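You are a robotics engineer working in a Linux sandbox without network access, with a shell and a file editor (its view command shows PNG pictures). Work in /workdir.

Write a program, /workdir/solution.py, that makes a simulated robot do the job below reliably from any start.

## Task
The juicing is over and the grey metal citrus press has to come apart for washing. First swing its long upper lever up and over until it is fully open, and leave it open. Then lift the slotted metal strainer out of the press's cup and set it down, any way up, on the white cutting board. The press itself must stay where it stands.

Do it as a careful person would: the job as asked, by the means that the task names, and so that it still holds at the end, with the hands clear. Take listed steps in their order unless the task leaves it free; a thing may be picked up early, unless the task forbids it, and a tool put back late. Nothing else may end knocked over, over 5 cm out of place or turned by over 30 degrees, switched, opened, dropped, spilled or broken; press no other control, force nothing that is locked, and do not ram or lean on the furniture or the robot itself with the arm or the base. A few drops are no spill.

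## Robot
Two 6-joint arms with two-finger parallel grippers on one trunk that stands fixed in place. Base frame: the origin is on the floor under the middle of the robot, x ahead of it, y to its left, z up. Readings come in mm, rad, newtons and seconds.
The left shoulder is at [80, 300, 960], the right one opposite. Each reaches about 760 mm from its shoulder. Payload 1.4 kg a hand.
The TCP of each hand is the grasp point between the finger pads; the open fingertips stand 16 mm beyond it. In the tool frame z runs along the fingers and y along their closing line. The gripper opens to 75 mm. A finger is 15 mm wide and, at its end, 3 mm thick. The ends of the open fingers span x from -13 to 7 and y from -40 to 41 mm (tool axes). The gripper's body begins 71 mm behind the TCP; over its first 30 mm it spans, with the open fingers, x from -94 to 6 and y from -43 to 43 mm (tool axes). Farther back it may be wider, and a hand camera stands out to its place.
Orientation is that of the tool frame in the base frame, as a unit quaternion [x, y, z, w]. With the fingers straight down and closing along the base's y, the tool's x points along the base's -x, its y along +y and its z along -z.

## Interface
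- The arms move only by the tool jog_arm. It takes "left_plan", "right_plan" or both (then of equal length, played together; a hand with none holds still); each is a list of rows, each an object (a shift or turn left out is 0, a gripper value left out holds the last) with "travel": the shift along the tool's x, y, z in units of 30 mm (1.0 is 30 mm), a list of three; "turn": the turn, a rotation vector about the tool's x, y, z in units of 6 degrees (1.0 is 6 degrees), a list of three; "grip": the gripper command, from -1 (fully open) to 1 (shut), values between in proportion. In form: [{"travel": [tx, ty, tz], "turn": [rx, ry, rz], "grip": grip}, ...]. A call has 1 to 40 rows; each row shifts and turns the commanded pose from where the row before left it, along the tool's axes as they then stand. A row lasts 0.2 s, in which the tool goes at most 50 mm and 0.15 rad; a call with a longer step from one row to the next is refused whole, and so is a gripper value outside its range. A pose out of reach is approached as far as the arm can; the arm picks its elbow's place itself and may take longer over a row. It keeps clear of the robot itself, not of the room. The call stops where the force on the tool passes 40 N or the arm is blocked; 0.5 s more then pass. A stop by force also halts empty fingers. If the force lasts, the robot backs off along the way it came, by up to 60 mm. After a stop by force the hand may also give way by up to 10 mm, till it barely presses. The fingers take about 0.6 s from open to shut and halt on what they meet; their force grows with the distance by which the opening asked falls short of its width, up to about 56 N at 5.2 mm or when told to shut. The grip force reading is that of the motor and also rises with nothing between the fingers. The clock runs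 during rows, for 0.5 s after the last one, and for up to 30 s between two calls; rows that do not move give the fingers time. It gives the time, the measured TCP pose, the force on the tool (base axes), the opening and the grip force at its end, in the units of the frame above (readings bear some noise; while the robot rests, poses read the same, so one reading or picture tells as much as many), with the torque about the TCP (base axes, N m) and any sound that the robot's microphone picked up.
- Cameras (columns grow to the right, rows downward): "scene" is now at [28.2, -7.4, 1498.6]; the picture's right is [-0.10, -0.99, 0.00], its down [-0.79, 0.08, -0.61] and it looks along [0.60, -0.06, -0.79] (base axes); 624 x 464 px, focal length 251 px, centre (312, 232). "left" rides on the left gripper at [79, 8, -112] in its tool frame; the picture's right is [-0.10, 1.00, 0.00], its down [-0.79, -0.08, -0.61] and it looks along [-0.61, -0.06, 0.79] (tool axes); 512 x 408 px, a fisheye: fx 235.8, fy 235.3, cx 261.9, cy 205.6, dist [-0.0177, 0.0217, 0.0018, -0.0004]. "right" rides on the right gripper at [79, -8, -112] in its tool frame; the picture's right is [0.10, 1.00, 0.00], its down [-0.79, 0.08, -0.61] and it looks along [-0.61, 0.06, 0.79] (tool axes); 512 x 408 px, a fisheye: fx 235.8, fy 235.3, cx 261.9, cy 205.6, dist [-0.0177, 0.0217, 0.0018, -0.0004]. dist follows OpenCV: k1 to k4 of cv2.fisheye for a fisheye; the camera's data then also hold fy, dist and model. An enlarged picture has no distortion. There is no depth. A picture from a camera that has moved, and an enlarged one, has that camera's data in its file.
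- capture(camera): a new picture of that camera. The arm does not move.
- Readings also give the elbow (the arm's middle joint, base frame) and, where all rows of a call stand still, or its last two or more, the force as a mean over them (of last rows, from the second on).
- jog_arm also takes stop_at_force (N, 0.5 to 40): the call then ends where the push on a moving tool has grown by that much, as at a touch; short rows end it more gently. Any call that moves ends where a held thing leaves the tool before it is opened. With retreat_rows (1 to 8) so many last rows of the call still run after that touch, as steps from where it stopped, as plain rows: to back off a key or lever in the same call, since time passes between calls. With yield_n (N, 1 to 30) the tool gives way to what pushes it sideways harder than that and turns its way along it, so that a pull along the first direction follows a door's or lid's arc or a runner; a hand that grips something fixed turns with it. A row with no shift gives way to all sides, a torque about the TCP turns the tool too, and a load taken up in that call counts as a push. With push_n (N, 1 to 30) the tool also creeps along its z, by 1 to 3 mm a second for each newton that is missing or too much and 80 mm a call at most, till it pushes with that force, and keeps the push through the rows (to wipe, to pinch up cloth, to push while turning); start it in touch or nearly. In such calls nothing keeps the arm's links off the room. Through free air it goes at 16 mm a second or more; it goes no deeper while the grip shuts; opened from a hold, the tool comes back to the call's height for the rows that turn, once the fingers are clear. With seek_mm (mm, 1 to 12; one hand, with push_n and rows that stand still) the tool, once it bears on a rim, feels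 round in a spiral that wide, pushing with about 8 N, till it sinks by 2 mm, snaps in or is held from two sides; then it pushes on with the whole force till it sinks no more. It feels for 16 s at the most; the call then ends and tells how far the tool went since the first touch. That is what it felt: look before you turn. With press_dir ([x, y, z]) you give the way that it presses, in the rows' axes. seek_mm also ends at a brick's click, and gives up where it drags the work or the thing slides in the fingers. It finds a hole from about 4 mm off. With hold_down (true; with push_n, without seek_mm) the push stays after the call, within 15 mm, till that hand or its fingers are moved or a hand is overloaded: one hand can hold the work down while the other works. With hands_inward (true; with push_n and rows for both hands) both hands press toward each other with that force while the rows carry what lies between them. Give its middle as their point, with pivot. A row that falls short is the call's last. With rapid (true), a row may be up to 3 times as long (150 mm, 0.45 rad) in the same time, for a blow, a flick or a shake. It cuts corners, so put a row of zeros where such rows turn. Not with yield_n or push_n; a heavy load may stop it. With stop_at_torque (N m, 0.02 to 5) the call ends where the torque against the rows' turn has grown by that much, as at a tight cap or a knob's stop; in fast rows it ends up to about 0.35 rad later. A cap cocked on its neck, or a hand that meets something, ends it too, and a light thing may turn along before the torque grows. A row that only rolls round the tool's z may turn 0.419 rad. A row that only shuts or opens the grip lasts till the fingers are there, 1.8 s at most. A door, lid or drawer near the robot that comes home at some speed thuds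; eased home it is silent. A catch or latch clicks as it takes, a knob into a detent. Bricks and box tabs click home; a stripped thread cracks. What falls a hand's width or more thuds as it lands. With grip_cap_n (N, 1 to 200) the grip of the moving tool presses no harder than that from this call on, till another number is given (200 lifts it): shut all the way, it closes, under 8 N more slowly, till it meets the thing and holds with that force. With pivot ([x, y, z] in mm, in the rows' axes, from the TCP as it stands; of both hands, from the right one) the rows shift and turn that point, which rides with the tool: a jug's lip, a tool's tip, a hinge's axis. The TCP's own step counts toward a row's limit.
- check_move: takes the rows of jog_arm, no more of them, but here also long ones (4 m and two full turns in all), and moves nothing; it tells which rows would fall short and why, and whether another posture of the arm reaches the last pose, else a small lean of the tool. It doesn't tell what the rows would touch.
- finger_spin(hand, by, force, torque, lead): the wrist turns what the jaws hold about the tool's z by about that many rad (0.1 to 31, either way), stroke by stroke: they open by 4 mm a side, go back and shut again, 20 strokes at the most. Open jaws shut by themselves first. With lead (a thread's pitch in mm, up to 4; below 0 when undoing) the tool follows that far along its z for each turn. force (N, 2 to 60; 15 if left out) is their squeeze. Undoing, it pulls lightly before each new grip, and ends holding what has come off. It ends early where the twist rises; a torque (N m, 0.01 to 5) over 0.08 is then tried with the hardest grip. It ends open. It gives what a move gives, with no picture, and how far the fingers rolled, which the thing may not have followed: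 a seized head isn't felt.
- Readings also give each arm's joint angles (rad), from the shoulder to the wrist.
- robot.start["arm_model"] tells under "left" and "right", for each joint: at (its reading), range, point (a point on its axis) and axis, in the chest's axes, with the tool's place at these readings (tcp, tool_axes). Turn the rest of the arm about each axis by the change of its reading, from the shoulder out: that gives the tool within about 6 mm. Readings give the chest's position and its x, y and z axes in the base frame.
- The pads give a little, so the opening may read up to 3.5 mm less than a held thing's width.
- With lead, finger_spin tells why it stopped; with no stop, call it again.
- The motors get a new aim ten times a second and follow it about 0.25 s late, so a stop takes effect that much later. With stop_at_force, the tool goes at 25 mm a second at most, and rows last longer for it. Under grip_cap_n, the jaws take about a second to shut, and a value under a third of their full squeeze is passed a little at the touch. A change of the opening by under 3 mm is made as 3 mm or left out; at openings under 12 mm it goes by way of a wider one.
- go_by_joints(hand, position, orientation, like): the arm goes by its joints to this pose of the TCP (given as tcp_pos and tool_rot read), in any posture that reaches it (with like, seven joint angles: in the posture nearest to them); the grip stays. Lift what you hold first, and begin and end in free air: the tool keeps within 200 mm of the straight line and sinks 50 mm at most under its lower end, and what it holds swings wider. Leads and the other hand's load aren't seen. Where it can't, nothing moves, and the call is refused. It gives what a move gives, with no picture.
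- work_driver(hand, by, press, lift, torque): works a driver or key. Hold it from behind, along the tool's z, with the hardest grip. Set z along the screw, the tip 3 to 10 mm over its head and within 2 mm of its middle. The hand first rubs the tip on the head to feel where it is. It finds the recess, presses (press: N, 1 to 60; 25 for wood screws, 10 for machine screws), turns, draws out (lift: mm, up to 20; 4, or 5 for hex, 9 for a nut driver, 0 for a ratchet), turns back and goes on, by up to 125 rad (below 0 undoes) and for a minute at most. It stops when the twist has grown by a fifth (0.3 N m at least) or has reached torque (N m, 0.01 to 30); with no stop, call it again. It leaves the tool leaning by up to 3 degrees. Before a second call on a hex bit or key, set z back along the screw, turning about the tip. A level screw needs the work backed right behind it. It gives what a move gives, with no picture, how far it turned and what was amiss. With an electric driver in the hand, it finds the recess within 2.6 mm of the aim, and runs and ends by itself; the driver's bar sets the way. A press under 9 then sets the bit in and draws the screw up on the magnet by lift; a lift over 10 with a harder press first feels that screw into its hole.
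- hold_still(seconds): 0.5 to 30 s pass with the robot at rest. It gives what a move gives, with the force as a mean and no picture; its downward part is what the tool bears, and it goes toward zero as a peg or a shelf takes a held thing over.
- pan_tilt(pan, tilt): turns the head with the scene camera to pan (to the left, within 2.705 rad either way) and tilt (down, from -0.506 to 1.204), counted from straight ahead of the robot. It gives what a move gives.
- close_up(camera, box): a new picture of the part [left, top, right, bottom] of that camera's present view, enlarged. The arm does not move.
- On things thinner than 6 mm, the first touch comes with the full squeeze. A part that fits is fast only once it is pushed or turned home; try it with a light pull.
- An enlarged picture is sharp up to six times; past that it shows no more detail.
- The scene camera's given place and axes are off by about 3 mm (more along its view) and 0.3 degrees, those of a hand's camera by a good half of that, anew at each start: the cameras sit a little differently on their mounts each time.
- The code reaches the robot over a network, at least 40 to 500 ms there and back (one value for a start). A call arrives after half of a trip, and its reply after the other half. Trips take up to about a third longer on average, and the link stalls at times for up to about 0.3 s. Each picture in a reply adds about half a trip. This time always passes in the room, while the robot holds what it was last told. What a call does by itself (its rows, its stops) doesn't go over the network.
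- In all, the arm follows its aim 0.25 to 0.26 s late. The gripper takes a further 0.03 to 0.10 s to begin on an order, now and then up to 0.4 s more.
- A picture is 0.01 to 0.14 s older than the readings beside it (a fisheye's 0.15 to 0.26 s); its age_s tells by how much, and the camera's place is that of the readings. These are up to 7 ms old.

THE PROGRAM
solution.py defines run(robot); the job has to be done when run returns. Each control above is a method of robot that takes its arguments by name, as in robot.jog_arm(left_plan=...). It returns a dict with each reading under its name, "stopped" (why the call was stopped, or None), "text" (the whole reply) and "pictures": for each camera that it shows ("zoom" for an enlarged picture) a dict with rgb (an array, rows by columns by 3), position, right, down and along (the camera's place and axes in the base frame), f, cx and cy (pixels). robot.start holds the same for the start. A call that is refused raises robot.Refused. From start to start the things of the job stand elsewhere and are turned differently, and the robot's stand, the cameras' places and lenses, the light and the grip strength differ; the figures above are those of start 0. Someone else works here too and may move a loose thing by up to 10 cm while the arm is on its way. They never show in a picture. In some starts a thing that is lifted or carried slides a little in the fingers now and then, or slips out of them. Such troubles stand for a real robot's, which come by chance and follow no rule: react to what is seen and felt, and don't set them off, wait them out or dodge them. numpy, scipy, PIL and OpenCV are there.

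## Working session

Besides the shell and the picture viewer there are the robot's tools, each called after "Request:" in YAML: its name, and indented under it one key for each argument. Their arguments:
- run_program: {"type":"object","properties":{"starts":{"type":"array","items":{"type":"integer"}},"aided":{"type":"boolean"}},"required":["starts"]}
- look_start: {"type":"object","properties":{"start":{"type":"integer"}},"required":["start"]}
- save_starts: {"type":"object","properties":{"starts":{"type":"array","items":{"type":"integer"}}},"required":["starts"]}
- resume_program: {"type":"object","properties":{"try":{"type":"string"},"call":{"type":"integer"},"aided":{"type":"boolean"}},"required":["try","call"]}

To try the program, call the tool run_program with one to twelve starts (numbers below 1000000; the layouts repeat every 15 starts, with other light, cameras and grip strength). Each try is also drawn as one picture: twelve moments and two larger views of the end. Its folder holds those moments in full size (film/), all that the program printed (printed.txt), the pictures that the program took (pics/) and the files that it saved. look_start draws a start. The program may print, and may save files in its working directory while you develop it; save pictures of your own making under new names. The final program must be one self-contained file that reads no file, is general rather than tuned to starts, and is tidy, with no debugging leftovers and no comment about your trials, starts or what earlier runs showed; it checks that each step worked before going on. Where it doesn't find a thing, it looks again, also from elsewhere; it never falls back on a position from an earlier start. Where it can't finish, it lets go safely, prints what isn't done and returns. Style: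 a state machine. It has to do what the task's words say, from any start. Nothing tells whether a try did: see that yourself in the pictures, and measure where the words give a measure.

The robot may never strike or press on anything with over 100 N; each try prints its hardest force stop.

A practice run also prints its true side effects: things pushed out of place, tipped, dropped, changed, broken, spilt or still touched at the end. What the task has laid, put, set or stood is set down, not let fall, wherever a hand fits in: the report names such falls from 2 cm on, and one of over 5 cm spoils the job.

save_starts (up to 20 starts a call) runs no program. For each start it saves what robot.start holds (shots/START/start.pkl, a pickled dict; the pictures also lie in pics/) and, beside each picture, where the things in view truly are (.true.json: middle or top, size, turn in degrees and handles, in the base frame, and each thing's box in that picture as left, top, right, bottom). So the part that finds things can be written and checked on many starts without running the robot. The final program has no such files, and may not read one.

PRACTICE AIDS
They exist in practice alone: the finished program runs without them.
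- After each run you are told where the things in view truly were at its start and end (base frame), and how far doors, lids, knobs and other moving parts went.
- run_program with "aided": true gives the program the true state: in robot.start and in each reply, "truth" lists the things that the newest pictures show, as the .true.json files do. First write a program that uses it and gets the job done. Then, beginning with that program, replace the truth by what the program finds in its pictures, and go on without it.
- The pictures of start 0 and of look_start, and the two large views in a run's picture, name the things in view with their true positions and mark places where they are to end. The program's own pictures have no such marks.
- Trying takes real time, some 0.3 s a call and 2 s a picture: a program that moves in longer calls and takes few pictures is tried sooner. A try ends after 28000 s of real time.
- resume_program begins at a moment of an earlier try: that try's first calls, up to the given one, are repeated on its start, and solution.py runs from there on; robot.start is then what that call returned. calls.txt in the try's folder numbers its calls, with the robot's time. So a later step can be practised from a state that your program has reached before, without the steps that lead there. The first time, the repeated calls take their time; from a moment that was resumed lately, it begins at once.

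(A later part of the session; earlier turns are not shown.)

```bash
cd /workdir; ls runs runs/002_start1 runs/002_start1/pics; cat runs/002_start1/calls.txt | cut -c1-200; head -70 runs/002_start1/printed.txt | cut -c1-300
```

```text
runs:
002_start1

runs/002_start1:
calls.txt
film
film.png
pics
printed.txt
solution.py

runs/002_start1/pics:
000_left.json
000_left.png
000_right.json
000_right.png
000_scene.json
000_scene.png
001_zoom.json
001_zoom.png
005_zoom.json
005_zoom.png
008_zoom.json
008_zoom.png
010_zoom.json
010_zoom.png
014_zoom.json
014_zoom.png
016_zoom.json
016_zoom.png
1 0.1 s close_up
2 0.9 s jog_arm
3 1.7 s jog_arm
4 4.4 s jog_arm
5 4.5 s close_up
6 5.9 s jog_arm
7 6.0 s close_up
8 7.3 s jog_arm
9 7.4 s close_up
10 10.1 s jog_arm
11 14.1 s jog_arm
12 14.2 s close_up
13 15.7 s jog_arm
14 15.8 s close_up
5.95 times; it has an f, cx and cy of its own
{'position': array([  26.5,  -23.2, 1500.9]), 'right': array([-0.3055, -0.9522,  0.    ]), 'down': array([-0.7393,  0.2372, -0.6302]), 'along': array([ 0.6001, -0.1925, -0.7764]), 'f': 1483.3, 'cx': 781.9, 'cy': 249.8, 'age_s': 0.024, 'rgb': (464, 624, 3)}
left err [ -0.3  -0.3 -66.8] [ 0.   0.1 -0.1] None [] [-0.3, 0.7, -1.3] 0.9
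right err [ -0.2   0.2 -65.5] [ 0.   0.1 -0. ] None [] [-0.6, 0.7, -0.9] 1.7
time: 1.7
left_tcp_pos: [305.5, 299.4, 1033.2]
left_tool_rot: [0.005, 1.0, 0.003, 0.001]
left_wrist_force: [-0.8, -0.1, -0.6]
left_wrist_torque: [-0.02, -0.03, -0.03]
left_finger_gap: 75.0
left_gripper_force: 0.0
left_joint angles: [0.007, 0.084, 0.0, 1.525, 1.531, 1.576, -0.003]
left_elbow: [101.9, 299.9, 1223.0]
right_tcp_pos: [236.5, -462.4, 1034.5]
right_tool_rot: [0.003, 1.0, -0.004, -0.002]
right_wrist_force: [-0.6, 0.7, -0.9]
right_wrist_torque: [-0.01, -0.06, -0.01]
right_finger_gap: 75.0
right_gripper_force: 0.0
right_joint angles: [-0.632, 0.023, 0.0, 1.585, 1.531, 1.58, -0.627]
right_elbow: [80.9, -314.9, 1224.0]
right hand out of reach, approached as far as the arm can: row 1 (row 1: joint 4 at its end (1 is at the shoulder); short by 21.0 mm and 0.0 rad)
right joints allow a turn about the tool's z of: [2.443, -1.047]
chest position: [-0.0, 0.0, 959.8]
chest axes: [[1.0, 0.0, 0.0], [0.0, 1.0, 0.0], [0.0, 0.0, 1.0]]
head pan, tilt: [-0.311, 0.888]
view [ 460.80802      85.53522066 1094.41399097]
left err [ -0.8   2.5 -66. ] [0.  0.1 0.3] None [] [-1.1, -0.4, -0.5] 4.4
{'position': array([ 355.5,  154.3, 1087.1]), 'right': array([0.5389, 0.8423, 0.0084]), 'down': array([ 0.33  , -0.2202,  0.9179]), 'along': array([ 0.7751, -0.4919, -0.3966]), 'f': 335.3, 'cx': 255.6, 'cy': 461.5, 'age_s': 0.203, 'rgb': (512, 512, 3)}
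view [ 416.15283193  101.23649604 1052.43060724]
left err [  0.9   0.9 -67.4] [ 0.3  0.4 -0.1] None [] [4.4, -0.2, 3.4] 5.9
{'position': array([297.9, 171.3, 984.2]), 'right': array([0.5007, 0.8619, 0.0799]), 'down': array([-0.0707, -0.0513,  0.9961]), 'along': array([ 0.8628, -0.5045,  0.0352]), 'f': 335.3, 'cx': 255.6, 'cy': 461.5, 'age_s': 0.209, 'rgb': (512, 512, 3)}
view [ 398.77272026  110.02419295 1012.32872485]
left err [ -0.2  -1.2 -62.1] [-0.4 -0.3  0.1] None [] [3.4, 0.0, 1.4] 7.3
{'position': array([286.7, 174.2, 904.5]), 'right': array([0.4735, 0.8762, 0.089 ]), 'down': array([-0.3595,  0.1   ,  0.9278]), 'along': array([ 0.8041, -0.4714,  0.3624]), 'f': 335.3, 'cx': 255.6, 'cy': 461.5, 'age_s': 0.212, 'rgb': (512, 512, 3)}
left err [ -3.6  -1.6 -66.9] [-0.4 -0.3 -0.3] None [] [-3.9, -0.9, -3.8] 10.1
view [ 448.23144593  -12.85392372 1088.9719301 ]
right err [ -0.6  -2.4 -65.9] [ 0.1  0.1 -0.3] None [] [-5.6, -4.4, -4.1] 14.1
{'position': array([ 355.2, -109. , 1060.4]), 'right': array([-0.739 ,  0.6677, -0.0895]), 'down': array([0.096, 0.236, 0.967]), 'along': array([ 0.6668,  0.7061, -0.2385]), 'f': 335.3, 'cx': 255.6, 'cy': 461.5, 'age_s': 0.212, 'rgb': (512, 512, 3)}
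view [ 409.68223865  -59.20125967 1044.48824356]
right err [  1.1   0.7 -67.1] [-0.4  0.3  0.1] None [] [4.8, 4.1, 1.3] 15.7
{'position': array([ 322.2, -160. ,  953.9]), 'right': array([-0.7415,  0.6603, -0.1186]), 'down': array([-0.2227, -0.0754,  0.972 ]), 'along': array([0.6329, 0.7472, 0.2029]), 'f': 335.3, 'cx': 255.6, 'cy': 461.5, 'age_s': 0.215, 'rgb': (512, 512, 3)}
```

View /workdir/runs/002_start1/film.png

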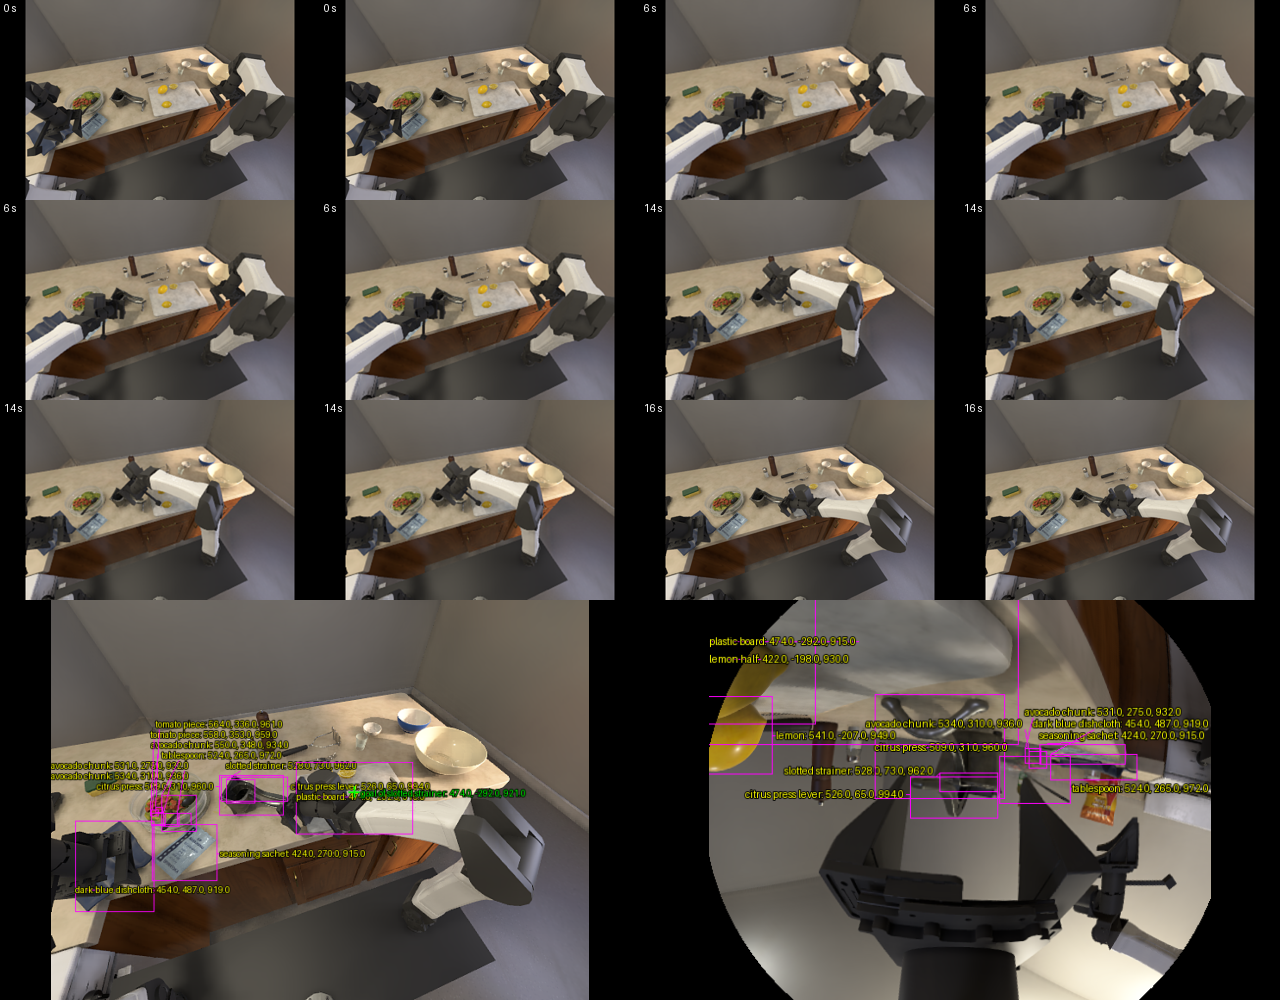

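```bash
cd /workdir; python3 -c "
from PIL import Image
import glob
fs=sorted(glob.glob('runs/002_start1/pics/*zoom.png'))
W=Image.new('RGB',(624*3,512*2))
for k,f in enumerate(fs):
    im=Image.open(f).convert('RGB')
    if k: im=im.rotate(180)
    W.paste(im,((k%3)*624,(k//3)*512))
W.save('pics/a.png')
"
```

```text
(no output)
```

View /workdir/pics/a.png

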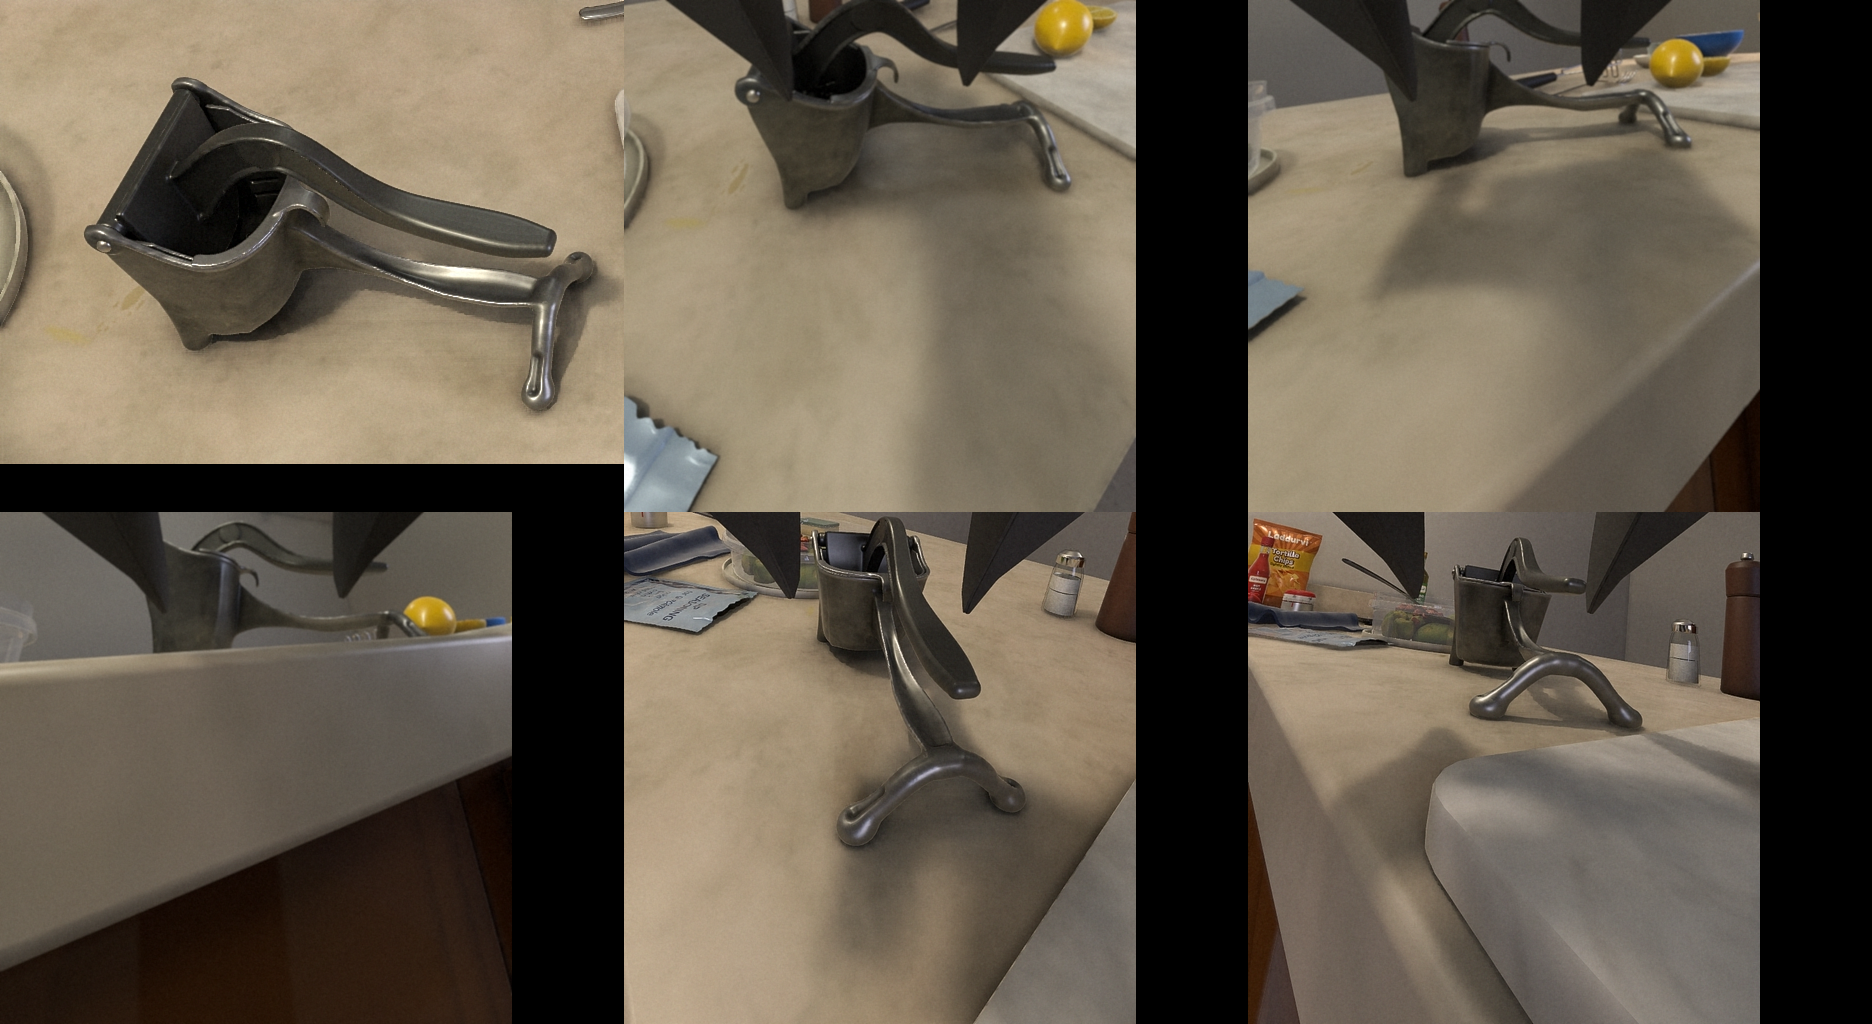

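```bash
cd /workdir && cat > dev/lib.py <<'EOF'
import pickle, json
import numpy as np, cv2
from scipy.spatial.transform import Rotation as Rot
UP=np.array([0,0,1.])
def unit(v):
    v=np.asarray(v,float); return v/np.linalg.norm(v)
def rot(v): return Rot.from_rotvec(v).as_matrix()
def rotvec(R): return Rot.from_matrix(R).as_rotvec()
def frame(z,yhint):
    z=unit(z); y=np.array(yhint,float); y=unit(y-z*(y@z))
    return np.c_[np.cross(y,z),y,z]
def project(c,P):
    d=np.array(P)-c['position']
    return np.stack([c['cx']+c['f']*(d@c['right'])/(d@c['along']),c['cy']+c['f']*(d@c['down'])/(d@c['along'])],-1)
class ArmModel:
    def __init__(s, m, chest):
        s.idx=[0,1,3,4,5,6]
        s.at=np.array(m['at'])[s.idx]; s.rng=np.array(m['range'])[s.idx]
        s.pt=np.array(m['point'])[s.idx]+chest; ax=np.array(m['axis'])[s.idx]
        s.ax=ax/np.linalg.norm(ax,axis=1,keepdims=True)
        s.tcp=np.array(m['tcp'])+chest
        s.R0=Rot.from_matrix(np.array(m['tool_axes']).T).as_matrix()
    def fk(s,q,full=False):
        R=np.eye(3); t=np.zeros(3); pts=[]; axs=[]
        for k in range(6):
            pts.append(R@s.pt[k]+t); axs.append(R@s.ax[k])
            Rk=cv2.Rodrigues(s.ax[k]*(q[k]-s.at[k]))[0]
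            t=t+R@(s.pt[k]-Rk@s.pt[k]); R=R@Rk
        if full: return R@s.tcp+t, R@s.R0, np.array(pts), np.array(axs)
        return R@s.tcp+t, R@s.R0
    def ik(s,p,R,q0=None,margin=0.0):
        q=np.array(s.at if q0 is None else q0,float)
        for it in range(60):
            pp,RR,pts,axs=s.fk(q,True)
            e=np.r_[p-pp,200*rotvec(R@RR.T)]
            if np.linalg.norm(e)<0.05: break
            J=np.r_[np.cross(axs,pp-pts).T,200*axs.T]
            dq=np.linalg.solve(J.T@J+100*np.eye(6),J.T@e)
            dq*=min(1,0.3/np.abs(dq).max())
            q=np.clip(q+dq,s.rng[:,0]+margin,s.rng[:,1]-margin)
        return q,np.linalg.norm(e)
class Bot:
    def __init__(s,robot):
        s.robot=robot; s.r=robot.start; s.log=[]
        s.cmd={h:s.pose(h) for h in ('left','right')}
        s.model={h:ArmModel(s.r['arm_model'][h],np.array(s.r['chest position'])) for h in s.cmd} if 'arm_model' in s.r else None
    def pose(s,h):
        return np.array(s.r[h+'_tcp_pos']), Rot.from_quat(s.r[h+'_tool_rot']).as_matrix()
    def path(s,h,wps,gap=None,step=30,astep=0.12,still=0,**kw):
        p0,R0=s.cmd[h]; rows=[]
        for p1,R1 in wps:
            p1=np.array(p1,float); rv=rotvec(R0.T@R1)
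            n=int(max(1,np.ceil(np.linalg.norm(p1-p0)/step),np.ceil(np.linalg.norm(rv)/astep)))
            R=R0
            for k in range(n):
                rows.append(dict(travel=list(R.T@(p1-p0)/n/30),turn=list(np.degrees(rv/n)/6)))
                R=R@rot(rv/n)
            p0,R0=p1,R1
        rows+= [dict(travel=[0,0,0]) for _ in range(still)]
        if gap is not None:
            if not rows: rows=[{}]
            rows[0]['grip']=float(np.clip(1-2*gap/75,-1,1))
        bad=False
        for i in range(0,len(rows),40):
            s.r=s.robot.jog_arm(**{h+'_plan':rows[i:i+40]},**kw)
            if s.r['stopped'] or 'out of reach' in s.r['text']:
                bad=True; print([l for l in s.r['text'].split('\n') if 'reach' in l or 'stop' in l]); break
        pm,Rm=s.pose(h)
        print('%.1f'%s.r['time'],h,pm,'err',np.round(pm-p0,1),np.round(np.degrees(rotvec(Rm@R0.T)),1),s.r['stopped'],'F',s.r[h+'_wrist_force'],'gap',s.r[h+'_finger_gap'],s.r[h+'_gripper_force'],[l for l in s.r['text'].split('\n') if 'sound' in l or 'heard' in l])
        s.cmd[h]=(pm,Rm) if bad else (p0,R0)
        return not bad
    def go(s,h,p,R,**kw): return s.path(h,[(p,R)],**kw)
    def keep(s,r,name,tag):
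        d={k:v for k,v in r.items() if k not in('pictures','text')}
        d['pic']=r['pictures'][name]; d['tag']=tag; s.log.append(d); return d['pic']
    def snap(s,cam,tag=''):
        return s.keep(s.robot.capture(camera=cam),cam,(cam,'full',tag))
    def zoom(s,cam,box,tag=''):
        return s.keep(s.robot.close_up(camera=cam,box=[int(v) for v in box]),'zoom',(cam,'zoom',tag))
    def scene_zoom(s,P,half=52,tag=''):
        c=s.robot.start['pictures']['scene']; m=project(c,P)
        return s.zoom('scene',[m[0]-half,m[1]-half*.744,m[0]+half,m[1]+half*.744],tag)
    def save(s): pickle.dump(s.log,open('log.pkl','wb'))
def truth(r,name):
    return [t for t in r['truth'] if t['name']==name][0]
EOF
cat > dev/e2.py <<'EOF'
def run(robot):
    b=Bot(robot)
    lev=truth(robot.start,'citrus press lever')
    piv=np.array(lev['pivot']); yaw=np.radians(63); u=-np.array([np.cos(yaw),np.sin(yaw),0]); a=np.cross(UP,u)
    print(a,lev['axis'])
    for h in ('left','right'):
        p,R=b.cmd[h]
        if p[2]<1020: b.go(h,[p[0],p[1],1020],R)
    def fork(deg,back=0,r=148):
        t=np.radians(deg)
        rad=u*np.cos(t)+UP*np.sin(t)
        R=np.c_[-rad,np.cross(a,-rad),a]
        return piv+rad*r+a*(8-back),R
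    Rl=frame(a*1+[0,0,-0.6],-u)
    b.go('left',[380,200,1100],Rl)
    p,R=fork(-7,70)
    b.go('left',p+[0,0,60],R,gap=32)
    b.go('left',p,R)
    b.scene_zoom(piv+u*90,70,'pre'); b.snap('left','pre')
    b.go('left',*fork(-7,30),step=15)
    b.scene_zoom(piv+u*120,52,'pre2'); b.snap('left','pre2')
    b.go('left',*fork(-7,0),step=10)
    b.scene_zoom(piv+u*120,52,'in'); b.snap('left','in')
    b.path('left',[],gap=20,still=2)
    prev=-7
    for deg in (10,40,70,100,120,130,137):
        b.path('left',[fork(d) for d in np.linspace(prev,deg,int((deg-prev)/4)+2)[1:]])
        prev=deg
        b.scene_zoom(piv+u*30+[0,0,30],75,str(deg)); 
        print([t for t in b.log[-1]['truth'] if 'press' in t['name']])
    b.snap('left','end')
    b.path('left',[],gap=36,still=2)
    b.go('left',*fork(137,60),step=15)
    b.scene_zoom(piv+u*30+[0,0,30],75,'out')
    print([t for t in b.log[-1]['truth'] if 'press' in t['name']])
    b.go('left',[330,330,1150],frame([1,0,-0.3],[0,1,0]))
    b.scene_zoom(piv+u*50+[0,0,-20],52,'open')
    b.save()
EOF
cat dev/lib.py dev/e2.py > solution.py
python3 - <<'EOF'
import sys,pickle,numpy as np
sys.path.insert(0,'/workdir/dev')
from lib import *
np.set_printoptions(suppress=True,precision=2)
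for st in (1,2,5):
    d=pickle.load(open(f'/workdir/shots/{st}/start.pkl','rb'))
    A=ArmModel(d['arm_model']['left'],np.array(d['chest position']))
    piv=np.array(json.load(open(f'/workdir/shots/{st}/pics/000_scene.true.json'))['things'][0]['pivot'])
    yaw=np.radians(63); u=-np.array([np.cos(yaw),np.sin(yaw),0]); a=np.cross(UP,u)
    def fork(deg,back=0,r=148):
        t=np.radians(deg)
        rad=u*np.cos(t)+UP*np.sin(t)
        R=np.c_[-rad,np.cross(a,-rad),a]
        return piv+rad*r+a*(8-back),R
    q,e=A.ik(np.array([380,200,1100.]),frame(a*1+[0,0,-0.6],-u)); print(st,q,e)
    for deg,bk in [(-7,70),(-7,0),(40,0),(90,0),(137,0),(137,60)]:
        q,e=A.ik(*fork(deg,bk),q); print(deg,bk,q,round(e,1),A.fk(q,True)[2][[2,3]].round().tolist())
EOF
```

```text
1 [ 0.21 -0.43  1.99  0.57  1.35 -0.14] 0.0008976683535161557
-7 70 [ 0.9   0.43  2.46 -1.31  2.   -1.69] 0.0 [[140.0, 199.0, 1200.0], [214.0, 104.0, 979.0]]
-7 0 [ 0.83  0.58  2.17 -1.17  1.93 -1.69] 0.0 [[171.0, 179.0, 1181.0], [272.0, 69.0, 979.0]]
40 0 [ 0.72  0.18  2.01 -0.62  1.82 -0.87] 0.0 [[110.0, 256.0, 1220.0], [286.0, 102.0, 1125.0]]
90 0 [ 0.32  0.09  1.84 -0.35  1.42 -0.  ] 0.0 [[101.0, 286.0, 1223.0], [339.0, 207.0, 1194.0]]
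137 0 [-0.02  0.3   1.82 -0.56  1.08  0.82] 0.0 [[159.0, 302.0, 1212.0], [399.0, 307.0, 1133.0]]
137 60 [-0.1   0.12  2.05 -0.6   1.    0.82] 0.0 [[111.0, 305.0, 1222.0], [346.0, 329.0, 1133.0]]
2 [ 0.21 -0.43  1.99  0.56  1.35 -0.14] 0.0008915575093084839
-7 70 [ 0.66  0.27  2.75 -1.45  1.76 -1.69] 0.0 [[131.0, 245.0, 1215.0], [201.0, 191.0, 979.0]]
-7 0 [ 0.62  0.42  2.47 -1.32  1.72 -1.69] 0.0 [[165.0, 226.0, 1201.0], [262.0, 157.0, 979.0]]
40 0 [ 0.48 -0.03  2.24 -0.64  1.58 -0.87] 0.0 [[71.0, 294.0, 1224.0], [277.0, 187.0, 1125.0]]
90 0 [ 0.05  0.02  1.91 -0.36  1.15 -0.  ] 0.0 [[85.0, 299.0, 1224.0], [335.0, 287.0, 1194.0]]
137 0 [-0.26  0.36  1.75 -0.54  0.84  0.82] 0.0 [[168.0, 329.0, 1207.0], [401.0, 390.0, 1133.0]]
137 60 [-0.36  0.2   1.95 -0.59  0.74  0.82] 0.0 [[128.0, 326.0, 1219.0], [350.0, 410.0, 1133.0]]
5 [ 0.21 -0.43  1.99  0.56  1.35 -0.14] 0.005440806154222041
-7 70 [ 0.7   0.59  2.14 -1.16  1.8  -1.69] 0.0 [[187.0, 192.0, 1179.0], [304.0, 94.0, 979.0]]
-7 0 [ 0.67  0.77  1.79 -0.99  1.77 -1.69] 0.0 [[219.0, 174.0, 1150.0], [364.0, 60.0, 979.0]]
40 0 [ 0.57  0.47  1.62 -0.52  1.67 -0.87] 0.0 [[177.0, 225.0, 1196.0], [380.0, 93.0, 1125.0]]
90 0 [ 0.25  0.46  1.36 -0.25  1.35 -0.  ] 0.0 [[193.0, 266.0, 1196.0], [437.0, 202.0, 1194.0]]
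137 0 [-0.02  0.69  1.24 -0.36  1.08  0.82] 0.0 [[248.0, 303.0, 1163.0], [499.0, 308.0, 1133.0]]
137 60 [-0.08  0.48  1.57 -0.48  1.02  0.82] 0.0 [[202.0, 311.0, 1194.0], [446.0, 330.0, 1133.0]]
```

Request:
run_program:
  starts: [1]
  aided: true

```text
start 1: the program ran to its end; ended at 31 s after 32 calls; force stops 0; side effects: none; picture: runs/003_start1/film.png
truly, at the start (base frame, mm): citrus press lever middle [526.0, 65.0, 994.0], turned to 143.0 degrees (shut 143.0, open 0.0); slotted strainer middle [528.0, 73.0, 962.0], turned 63.0 degrees; board top [474.0, -292.0, 921.0], turned -95.0 degrees; seasoning sachet middle [424.0, 270.0, 915.0], turned -140.0 degrees; avocado chunk middle [531.0, 275.0, 932.0]; tablespoon middle [524.0, 265.0, 972.0], turned -11.0 degrees; avocado chunk middle [534.0, 310.0, 936.0]; tomato piece middle [541.0, 266.0, 944.0]; dark blue dishcloth middle [454.0, 487.0, 919.0], its own corners [[598.0, 481.0, 914.0], [482.0, 625.0, 916.0], [318.0, 490.0, 913.0], [424.0, 356.0, 918.0]], 82% lying open; tomato piece middle [562.0, 292.0, 955.0]; avocado chunk middle [550.0, 348.0, 934.0]; tomato piece middle [558.0, 353.0, 959.0]; tomato piece middle [564.0, 336.0, 961.0]; avocado chunk middle [561.0, 284.0, 937.0]; tomato piece middle [572.0, 317.0, 954.0]; tomato piece middle [571.0, 366.0, 963.0]
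truly, at the end (base frame, mm): citrus press lever middle [566.0, 146.0, 1040.0], turned to -0.0 degrees (shut 143.0, open 0.0); slotted strainer middle [529.0, 73.0, 962.0], turned 64.0 degrees; board top [474.0, -292.0, 921.0], turned -95.0 degrees; seasoning sachet middle [424.0, 270.0, 915.0], turned -140.0 degrees; tablespoon middle [524.0, 265.0, 972.0], turned -11.0 degrees; avocado chunk middle [534.0, 310.0, 936.0]; tomato piece middle [558.0, 353.0, 959.0]; tomato piece middle [564.0, 336.0, 961.0]; avocado chunk middle [531.0, 275.0, 932.0]; tomato piece middle [541.0, 266.0, 944.0]; tomato piece middle [562.0, 292.0, 955.0]; dark blue dishcloth middle [454.0, 487.0, 919.0], its own corners [[598.0, 481.0, 914.0], [482.0, 625.0, 916.0], [318.0, 490.0, 913.0], [424.0, 356.0, 918.0]], 82% lying open; tomato piece middle [571.0, 366.0, 963.0]; avocado chunk middle [550.0, 348.0, 934.0]; tomato piece middle [576.0, 352.0, 964.0]; tomato piece middle [572.0, 317.0, 954.0]
truly, parts that move: citrus press lever turns from 143 (shut) to 0 (open) degrees: 143 at the start, -0 to 143 on the way, -0 at the end; bowl cupboard drawer slides from 0 (shut) to 380 (open) mm: 0 at the start, 0 to 0 on the way, 0 at the end
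 F [-0.5, 0.0, -3.8] gap 19.8 0.3 []
[{'name': 'citrus press lever', 'centre': [539.0, 91.0, 1049.0], 'handles': [[521.0, 55.0, 1139.0]], 'moves': 'turns', 'axis': [0.89, -0.45, 0.0], 'pivot': [550.0, 112.0, 1002.0], 'now': 71.4, 'shut_open': [143.0, 0.0]}, {'name': 'citrus press', 'centre': [509.0, 31.0, 960.0], 'size': [198.0, 97.0, 100.0], 'yaw': 63.0, 'tilt': 0, 'foot_top_z': [910.0, 1010.0], 'handles': [[493.0, 0.0, 938.0]]}]
20.6 left [ 566.4  132.5 1149.7] err [-2.4  1.2  1.9] [ 0.2 -0.   0.3] None F [-1.5, -0.3, -0.2] gap 19.8 0.1 []
[{'name': 'citrus press lever', 'centre': [554.0, 120.0, 1054.0], 'handles': [[564.0, 140.0, 1150.0]], 'moves': 'turns', 'axis': [0.89, -0.45, 0.0], 'pivot': [550.0, 112.0, 1002.0], 'now': 34.5, 'shut_open': [143.0, 0.0]}, {'name': 'citrus press', 'centre': [509.0, 31.0, 960.0], 'size': [198.0, 97.0, 100.0], 'yaw': 63.0, 'tilt': 0, 'foot_top_z': [910.0, 1010.0], 'handles': [[493.0, 0.0, 938.0]]}]
22.5 left [ 589.3  176.4 1126.9] err [-1.4  2.1 -3.3] [0.6 0.7 0.3] None F [-3.8, 0.3, -1.3] gap 19.8 0.1 []
[{'name': 'citrus press lever', 'centre': [563.0, 137.0, 1047.0], 'handles': [[588.0, 187.0, 1128.0]], 'moves': 'turns', 'axis': [0.89, -0.45, 0.0], 'pivot': [550.0, 112.0, 1002.0], 'now': 12.5, 'shut_open': [143.0, 0.0]}]
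23.9 left [ 599.6  193.8 1114.2] err [-0.7  0.7 -1.2] [0.4 0.5 0.3] None F [-0.7, 0.0, 1.4] gap 19.8 0.1 []
[{'name': 'citrus press lever', 'centre': [566.0, 144.0, 1042.0], 'handles': [[597.0, 205.0, 1112.0]], 'moves': 'turns', 'axis': [0.89, -0.45, 0.0], 'pivot': [550.0, 112.0, 1002.0], 'now': 3.0, 'shut_open': [143.0, 0.0]}]
25.2 left [ 604.6  204.8 1108.3] err [-1.7 -0.   5.4] [ 0.2 -0.2  0.5] None F [-2.8, -0.4, 1.3] gap 19.8 0.0 []
[{'name': 'citrus press lever', 'centre': [567.0, 145.0, 1040.0], 'handles': [[600.0, 210.0, 1107.0]], 'moves': 'turns', 'axis': [0.89, -0.45, 0.0], 'pivot': [550.0, 112.0, 1002.0], 'now': -0.0, 'shut_open': [143.0, 0.0]}]
26.7 left [ 604.6  204.5 1107.9] err [-1.7 -0.3  5. ] [ 0.1 -0.3  0. ] None F [-1.1, -0.6, 2.4] gap 35.7 0.1 []
28.3 left [ 554.4  231.7 1097.9] err [ 1.6 -0.4 -5. ] [0.2 0.7 0.1] None F [5.3, -0.2, 0.4] gap 35.7 0.0 []
[{'name': 'citrus press lever', 'centre': [566.0, 146.0, 1040.0], 'handles': [[598.0, 211.0, 1107.0]], 'moves': 'turns', 'axis': [0.9, -0.44, 0.0], 'pivot': [550.0, 113.0, 1002.0], 'now': -0.0, 'shut_open': [143.0, 0.0]}]
30.8 left [ 330.7  327.7 1148.7] err [ 0.7 -2.3 -1.3] [-0.4  0.1 -0.2] None F [-0.6, -1.6, -5.1] gap 35.7 0.0 []
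```

```bash
cd /workdir; grep -v '^\[{' runs/003_start1/printed.txt | cut -c1-200; cat > dev/mont.py <<'EOF'
import sys,pickle
from PIL import Image, ImageDraw
def mont(ims,out,cols=3,cell=None,labels=None):
    ims=[Image.fromarray(i) if not isinstance(i,Image.Image) else i for i in ims]
    w=cell[0] if cell else max(i.width for i in ims); h=cell[1] if cell else max(i.height for i in ims)
    W=Image.new('RGB',(w*cols,h*((len(ims)+cols-1)//cols)))
    for k,im in enumerate(ims):
        if cell:
            s=min(w/im.width,h/im.height); im=im.resize((int(im.width*s),int(im.height*s)),Image.LANCZOS)
        W.paste(im,((k%cols)*w,(k//cols)*h))
        ImageDraw.Draw(W).text(((k%cols)*w+3,(k//cols)*h+3),str(labels[k] if labels else k),fill=(255,0,0))
    W.save(out)
if __name__=='__main__':
    L=pickle.load(open(sys.argv[1]+'/log.pkl','rb'))
    idx=eval(sys.argv[2]) if len(sys.argv)>2 else range(len(L))
    cols=int(sys.argv[3]) if len(sys.argv)>3 else 4
    cw=int(sys.argv[4]) if len(sys.argv)>4 else 1600//cols
    mont([L[i]['pic']['rgb'] for i in idx],'/workdir/pics/a.png',cols,(cw,int(cw*.78)),[f"{i} {L[i]['tag']}" for i in idx])
EOF
python3 dev/mont.py runs/003_start1
```

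```text
[ 0.89100652 -0.4539905   0.        ] [0.89, -0.45, 0.0]
2.6 left [ 379.1  201.9 1098.5] err [-0.9  1.9 -1.5] [0.3 0.7 0.4] None F [3.0, 0.3, 3.7] gap 75.0 0.1 []
6.2 left [ 428.7   12.8 1041.9] err [ 0.6  3.5 -2.1] [-0.1  0.6  0.3] None F [-3.4, 5.6, 1.4] gap 31.8 0.2 []
7.4 left [428.7  10.2 988.8] err [0.6 0.9 4.8] [-0.6 -0.   0.2] None F [-2.4, 0.7, 5.4] gap 31.8 0.0 []
8.9 left [461.2  -6.6 985.9] err [-2.5  2.3  1.9] [-0.7 -0.2 -0.1] None F [-2.5, 2.7, 2.0] gap 31.8 0.1 []
10.6 left [487.2 -20.8 987.5] err [-3.2  1.7  3.5] [-0.7 -0.3 -0. ] None F [-3.2, 2.3, 1.3] gap 31.8 0.1 []
11.9 left [487.8 -21.6 986.7] err [-2.6  0.9  2.7] [-0.7 -0.2 -0.1] None F [-2.8, 2.8, 1.0] gap 19.8 0.1 []
13.5 left [ 489.1  -21.8 1013.3] err [ -1.9  -0.3 -14.4] [ 1.5  1.4 -0.2] None F [0.7, 0.9, -3.8] gap 19.8 0.1 []
15.9 left [ 505.3    2.7 1085. ] err [ -0.4  -4.7 -12.1] [ 1.3  1.  -0.7] None F [-0.2, -1.9, -2.8] gap 19.8 0.2 []
18.2 left [ 535.    59.4 1131.8] err [ 0.9 -3.9 -9.3] [ 0.7  0.9 -0.1] None F [-0.5, 0.0, -3.8] gap 19.8 0.3 []
20.6 left [ 566.4  132.5 1149.7] err [-2.4  1.2  1.9] [ 0.2 -0.   0.3] None F [-1.5, -0.3, -0.2] gap 19.8 0.1 []
22.5 left [ 589.3  176.4 1126.9] err [-1.4  2.1 -3.3] [0.6 0.7 0.3] None F [-3.8, 0.3, -1.3] gap 19.8 0.1 []
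23.9 left [ 599.6  193.8 1114.2] err [-0.7  0.7 -1.2] [0.4 0.5 0.3] None F [-0.7, 0.0, 1.4] gap 19.8 0.1 []
25.2 left [ 604.6  204.8 1108.3] err [-1.7 -0.   5.4] [ 0.2 -0.2  0.5] None F [-2.8, -0.4, 1.3] gap 19.8 0.0 []
26.7 left [ 604.6  204.5 1107.9] err [-1.7 -0.3  5. ] [ 0.1 -0.3  0. ] None F [-1.1, -0.6, 2.4] gap 35.7 0.1 []
28.3 left [ 554.4  231.7 1097.9] err [ 1.6 -0.4 -5. ] [0.2 0.7 0.1] None F [5.3, -0.2, 0.4] gap 35.7 0.0 []
30.8 left [ 330.7  327.7 1148.7] err [ 0.7 -2.3 -1.3] [-0.4  0.1 -0.2] None F [-0.6, -1.6, -5.1] gap 35.7 0.0 []
```

View /workdir/pics/a.png

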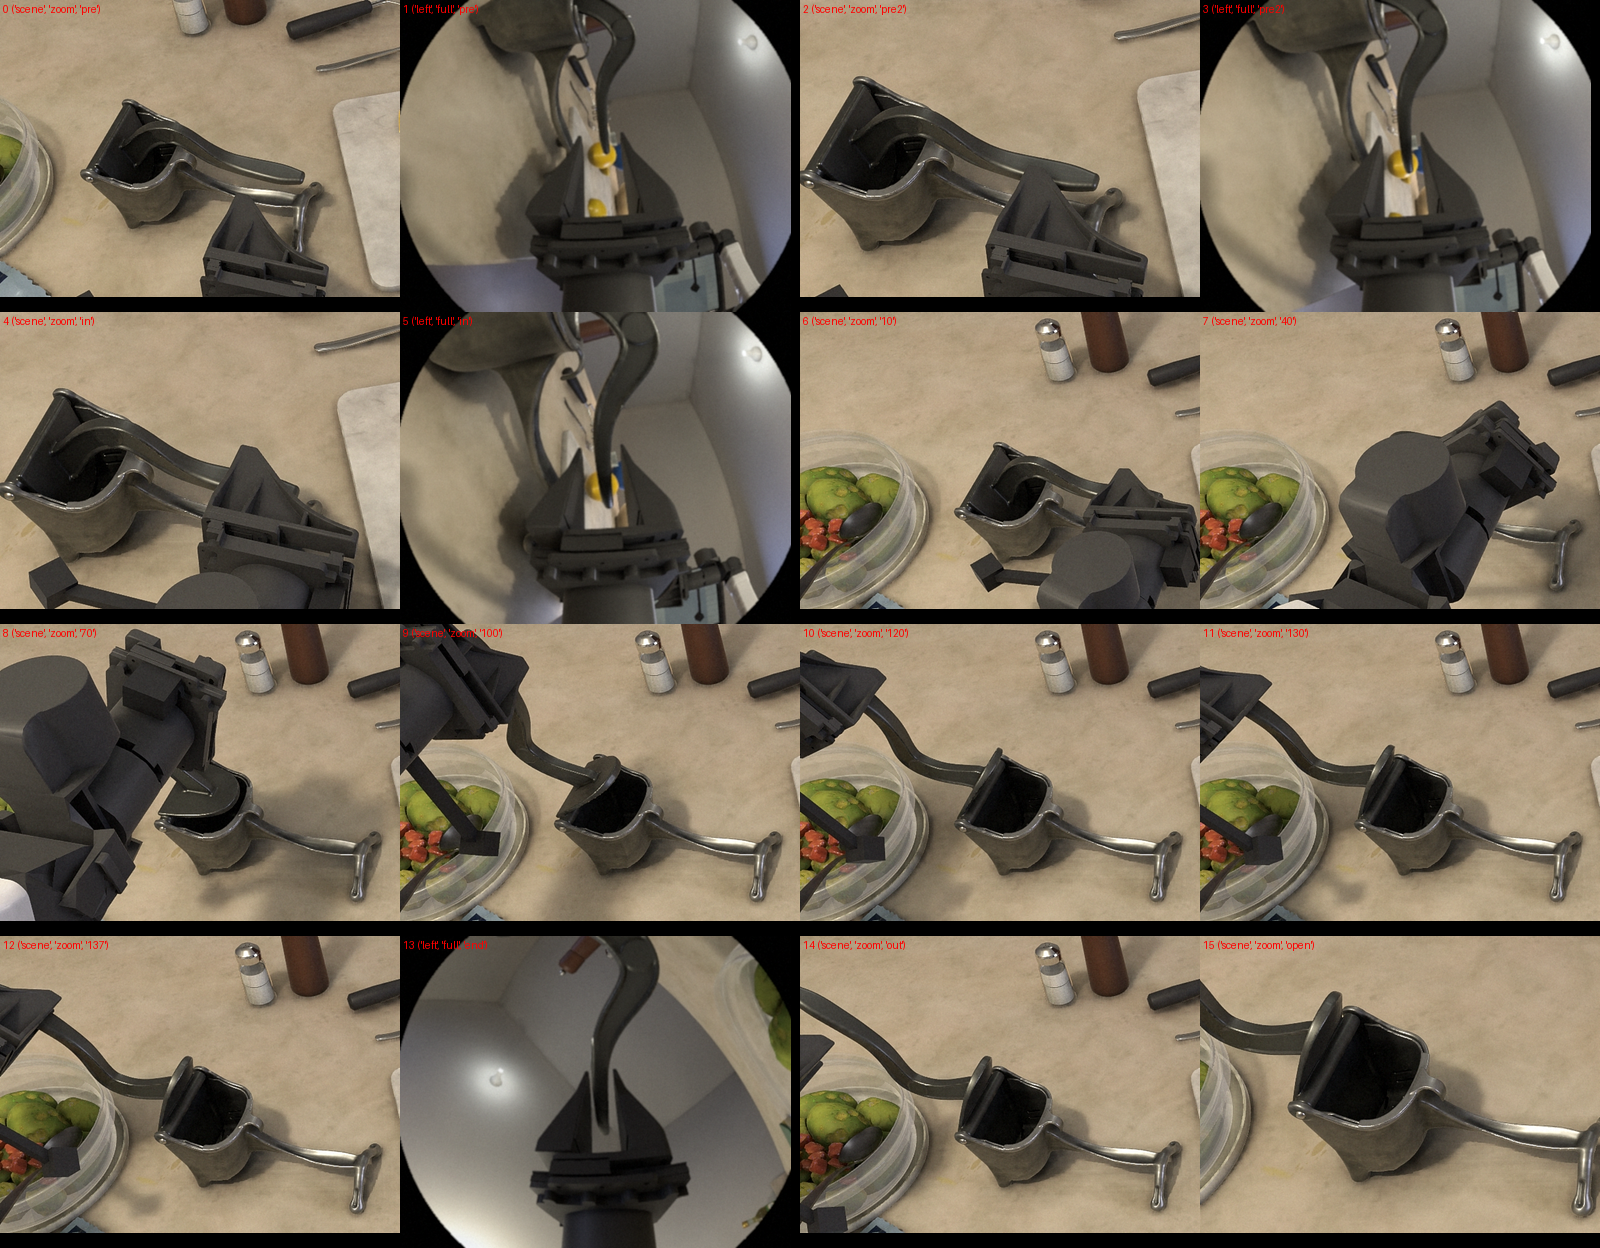

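```bash
cd /workdir; cat > dev/e3.py <<'EOF'
def run(robot):
    b=Bot(robot)
    piv=np.array([550,112,1002.]); yaw=np.radians(63); u=-np.array([np.cos(yaw),np.sin(yaw),0]); a=np.cross(UP,u)
    tab=piv+u*74+[0,0,-14]
    def view(h,target,zdir,dist,yh,tag):
        R=frame(zdir,yh)
        b.go(h,target-R[:,2]*dist,R,still=1)
        b.snap(h,tag); b.zoom(h,[162,50,362,220],tag)
    def zd(az,el):
        az,el=np.radians([az,el]); return np.array([np.cos(az)*np.cos(el),np.sin(az)*np.cos(el),-np.sin(el)])
    b.go('right',[350,-200,1120],frame(zd(30,40),[-.5,.8,0]))
    view('right',tab,zd(45,55),110,a*-1,'a')
    view('right',tab,zd(55,60),60,a*-1,'b')
    b.scene_zoom(tab,52,'b')
    view('right',tab,zd(63,45),50,a*-1,'c')
    b.scene_zoom(tab,52,'c')
    view('right',tab,zd(63,30),50,a*-1,'d')
    b.go('right',[350,-200,1120],frame(zd(30,40),[-.5,.8,0]))
    view('left',tab,zd(-27,60),90,-u,'e')
    view('left',tab,zd(-27,40),70,-u,'f')
    view('left',tab,zd(-27,25),70,-u,'g')
    b.go('left',[330,330,1150],frame([1,0,-0.3],[0,1,0]))
    b.save()
EOF
cat dev/lib.py dev/e3.py > solution.py; tail -3 runs/003_start1/calls.txt
```

```text
30 28.4 s close_up
31 30.8 s jog_arm
32 30.9 s close_up
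```

Request:
resume_program:
  try: "runs/003_start1"
  call: 31
  aided: true

```text
start 1: the program crashed; ended at 37 s after 7 calls; force stops 0; side effects: none; picture: runs/004_start1/film.png
truly, at the start (base frame, mm): citrus press lever middle [526.0, 65.0, 994.0], turned to 143.0 degrees (shut 143.0, open 0.0); slotted strainer middle [528.0, 73.0, 962.0], turned 63.0 degrees; board top [474.0, -292.0, 921.0], turned -95.0 degrees; seasoning sachet middle [424.0, 270.0, 915.0], turned -140.0 degrees; avocado chunk middle [531.0, 275.0, 932.0]; tablespoon middle [524.0, 265.0, 972.0], turned -11.0 degrees; avocado chunk middle [534.0, 310.0, 936.0]; tomato piece middle [541.0, 266.0, 944.0]; dark blue dishcloth middle [454.0, 487.0, 919.0], its own corners [[598.0, 481.0, 914.0], [482.0, 625.0, 916.0], [318.0, 490.0, 913.0], [424.0, 356.0, 918.0]], 82% lying open; tomato piece middle [562.0, 292.0, 955.0]; avocado chunk middle [550.0, 348.0, 934.0]; tomato piece middle [558.0, 353.0, 959.0]; tomato piece middle [564.0, 336.0, 961.0]; avocado chunk middle [561.0, 284.0, 937.0]; tomato piece middle [572.0, 317.0, 954.0]; tomato piece middle [571.0, 366.0, 963.0]
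truly, at the end (base frame, mm): citrus press lever middle [566.0, 146.0, 1040.0], turned to -0.0 degrees (shut 143.0, open 0.0); slotted strainer middle [529.0, 73.0, 962.0], turned 64.0 degrees; board top [474.0, -292.0, 921.0], turned -95.0 degrees; citrus press middle [511.0, 31.0, 960.0], turned 64.0 degrees; lemon half middle [422.0, -198.0, 930.0]; lemon middle [541.0, -207.0, 949.0], turned -65.0 degrees; seasoning sachet middle [424.0, 270.0, 915.0], turned -140.0 degrees; tablespoon middle [524.0, 265.0, 972.0], turned -11.0 degrees; avocado chunk middle [534.0, 310.0, 936.0]; tomato piece middle [558.0, 353.0, 959.0]; tomato piece middle [564.0, 336.0, 961.0]; avocado chunk middle [531.0, 275.0, 932.0]; tomato piece middle [541.0, 266.0, 944.0]; tomato piece middle [562.0, 292.0, 955.0]; peeled avocado half middle [578.0, 248.0, 929.0]; tomato piece middle [559.0, 273.0, 953.0]
truly, parts that move: citrus press lever turns from 143 (shut) to 0 (open) degrees: 143 at the start, -0 to 143 on the way, -0 at the end; bowl cupboard drawer slides from 0 (shut) to 380 (open) mm: 0 at the start, 0 to 0 on the way, 0 at the end
33.4 right [ 349.4 -200.2 1122.1] err [-0.6 -0.2  2.1] [-0.1  0.4 -0. ] None F [0.6, -0.7, 0.6] gap 75.0 0.1 []
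35.8 right [4.7280e+02 4.0000e-01 1.0812e+03] err [ 1.  -1.1  3.1] [ 0.9 -0.6 -0.6] None F [-3.9, -2.7, -1.4] gap 75.0 0.2 []
["right hand out of reach, approached as far as the arm can: row 1 (row 1: the arm can't take that pose from this posture; short by 17.0 mm and 0.035 rad)"]
36.9 right [ 474.8    2.9 1074. ] err [-24.4 -18.6  34. ] [ 1.4 -6.  -3.2] None F [0.4, 1.0, 0.6] gap 75.0 0.0 []
Traceback (most recent call last):
  File "solution.py", line 99, in run
    b.scene_zoom(tab,52,'b')
    ~~~~~~~~~~~~^^^^^^^^^^^^
  File "solution.py", line 81, in scene_zoom
    c=s.robot.start['pictures']['scene']; m=project(c,P)
      ~~~~~~~~~~~~~~~~~~~~~~~~~^^^^^^^^^
KeyError: 'scene'
```

```bash
cd /workdir; python3 - <<'EOF'
import sys,pickle,numpy as np
sys.path.insert(0,'/workdir/dev')
from lib import *
np.set_printoptions(suppress=True,precision=2,linewidth=200)
def zd(az,el):
    az,el=np.radians([az,el]); return np.array([np.cos(az)*np.cos(el),np.sin(az)*np.cos(el),-np.sin(el)])
yaw=np.radians(63); u=-np.array([np.cos(yaw),np.sin(yaw),0]); a=np.cross(UP,u)
for st in (1,2,0,5):
    d=pickle.load(open(f'/workdir/shots/{st}/start.pkl','rb'))
    piv=np.array(json.load(open(f'/workdir/shots/{st}/pics/000_scene.true.json'))['things'][0]['pivot'])
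    for h in ('right','left'):
        A=ArmModel(d['arm_model'][h],np.array(d['chest position']))
        for az in ((63,50,35) if h=='right' else (-27,)):
            out=[]
            for dz in (0,50,100):
                best=None; q=None
                for el in range(0,90,3):
                    z=zd(az,el); R=frame(z,np.cross(UP,z))
                    q,e=A.ik(piv+u*74+[0,0,-14+dz],R,q,0.1)
                    if e<0.5: best=el
                out.append(best)
            print(st,piv,h,az,out)
EOF
sed -i "s/c=s.robot.start\['pictures'\]\['scene'\]; m=project(c,P)/if not hasattr(s,'sc'): s.sc=s.robot.start['pictures'].get('scene') or s.snap('scene')\n        m=project(s.sc,P)/" dev/lib.py
sed -i "s/zd(55,60),60/zd(55,52),70/; s/zd(63,45),50/zd(63,42),50/" dev/e3.py; sed -i '1a np.set_printoptions(suppress=True,precision=2,linewidth=200)' dev/e3.py; sed -i '2s/^/    /' dev/e3.py; head -4 dev/e3.py
cat dev/lib.py dev/e3.py > solution.py
```

```text
1 [ 550.  112. 1002.] right 63 [51, 45, 36]
1 [ 550.  112. 1002.] right 50 [54, 48, 39]
1 [ 550.  112. 1002.] right 35 [54, 48, 42]
1 [ 550.  112. 1002.] left -27 [63, 57, 51]
2 [ 550.  212. 1002.] right 63 [39, 33, 27]
2 [ 550.  212. 1002.] right 50 [39, 33, 27]
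2 [ 550.  212. 1002.] right 35 [39, 33, 27]
2 [ 550.  212. 1002.] left -27 [72, 63, 57]
0 [ 600.  162. 1002.] right 63 [36, 30, 24]
0 [ 600.  162. 1002.] right 50 [39, 33, 27]
0 [ 600.  162. 1002.] right 35 [39, 33, 27]
0 [ 600.  162. 1002.] left -27 [60, 54, 45]
5 [ 650.  112. 1002.] right 63 [30, 24, 18]
5 [ 650.  112. 1002.] right 50 [33, 30, 21]
5 [ 650.  112. 1002.] right 35 [36, 30, 24]
5 [ 650.  112. 1002.] left -27 [45, 39, 33]
def run(robot):
    np.set_printoptions(suppress=True,precision=2,linewidth=200)
    b=Bot(robot)
    piv=np.array([550,112,1002.]); yaw=np.radians(63); u=-np.array([np.cos(yaw),np.sin(yaw),0]); a=np.cross(UP,u)
```

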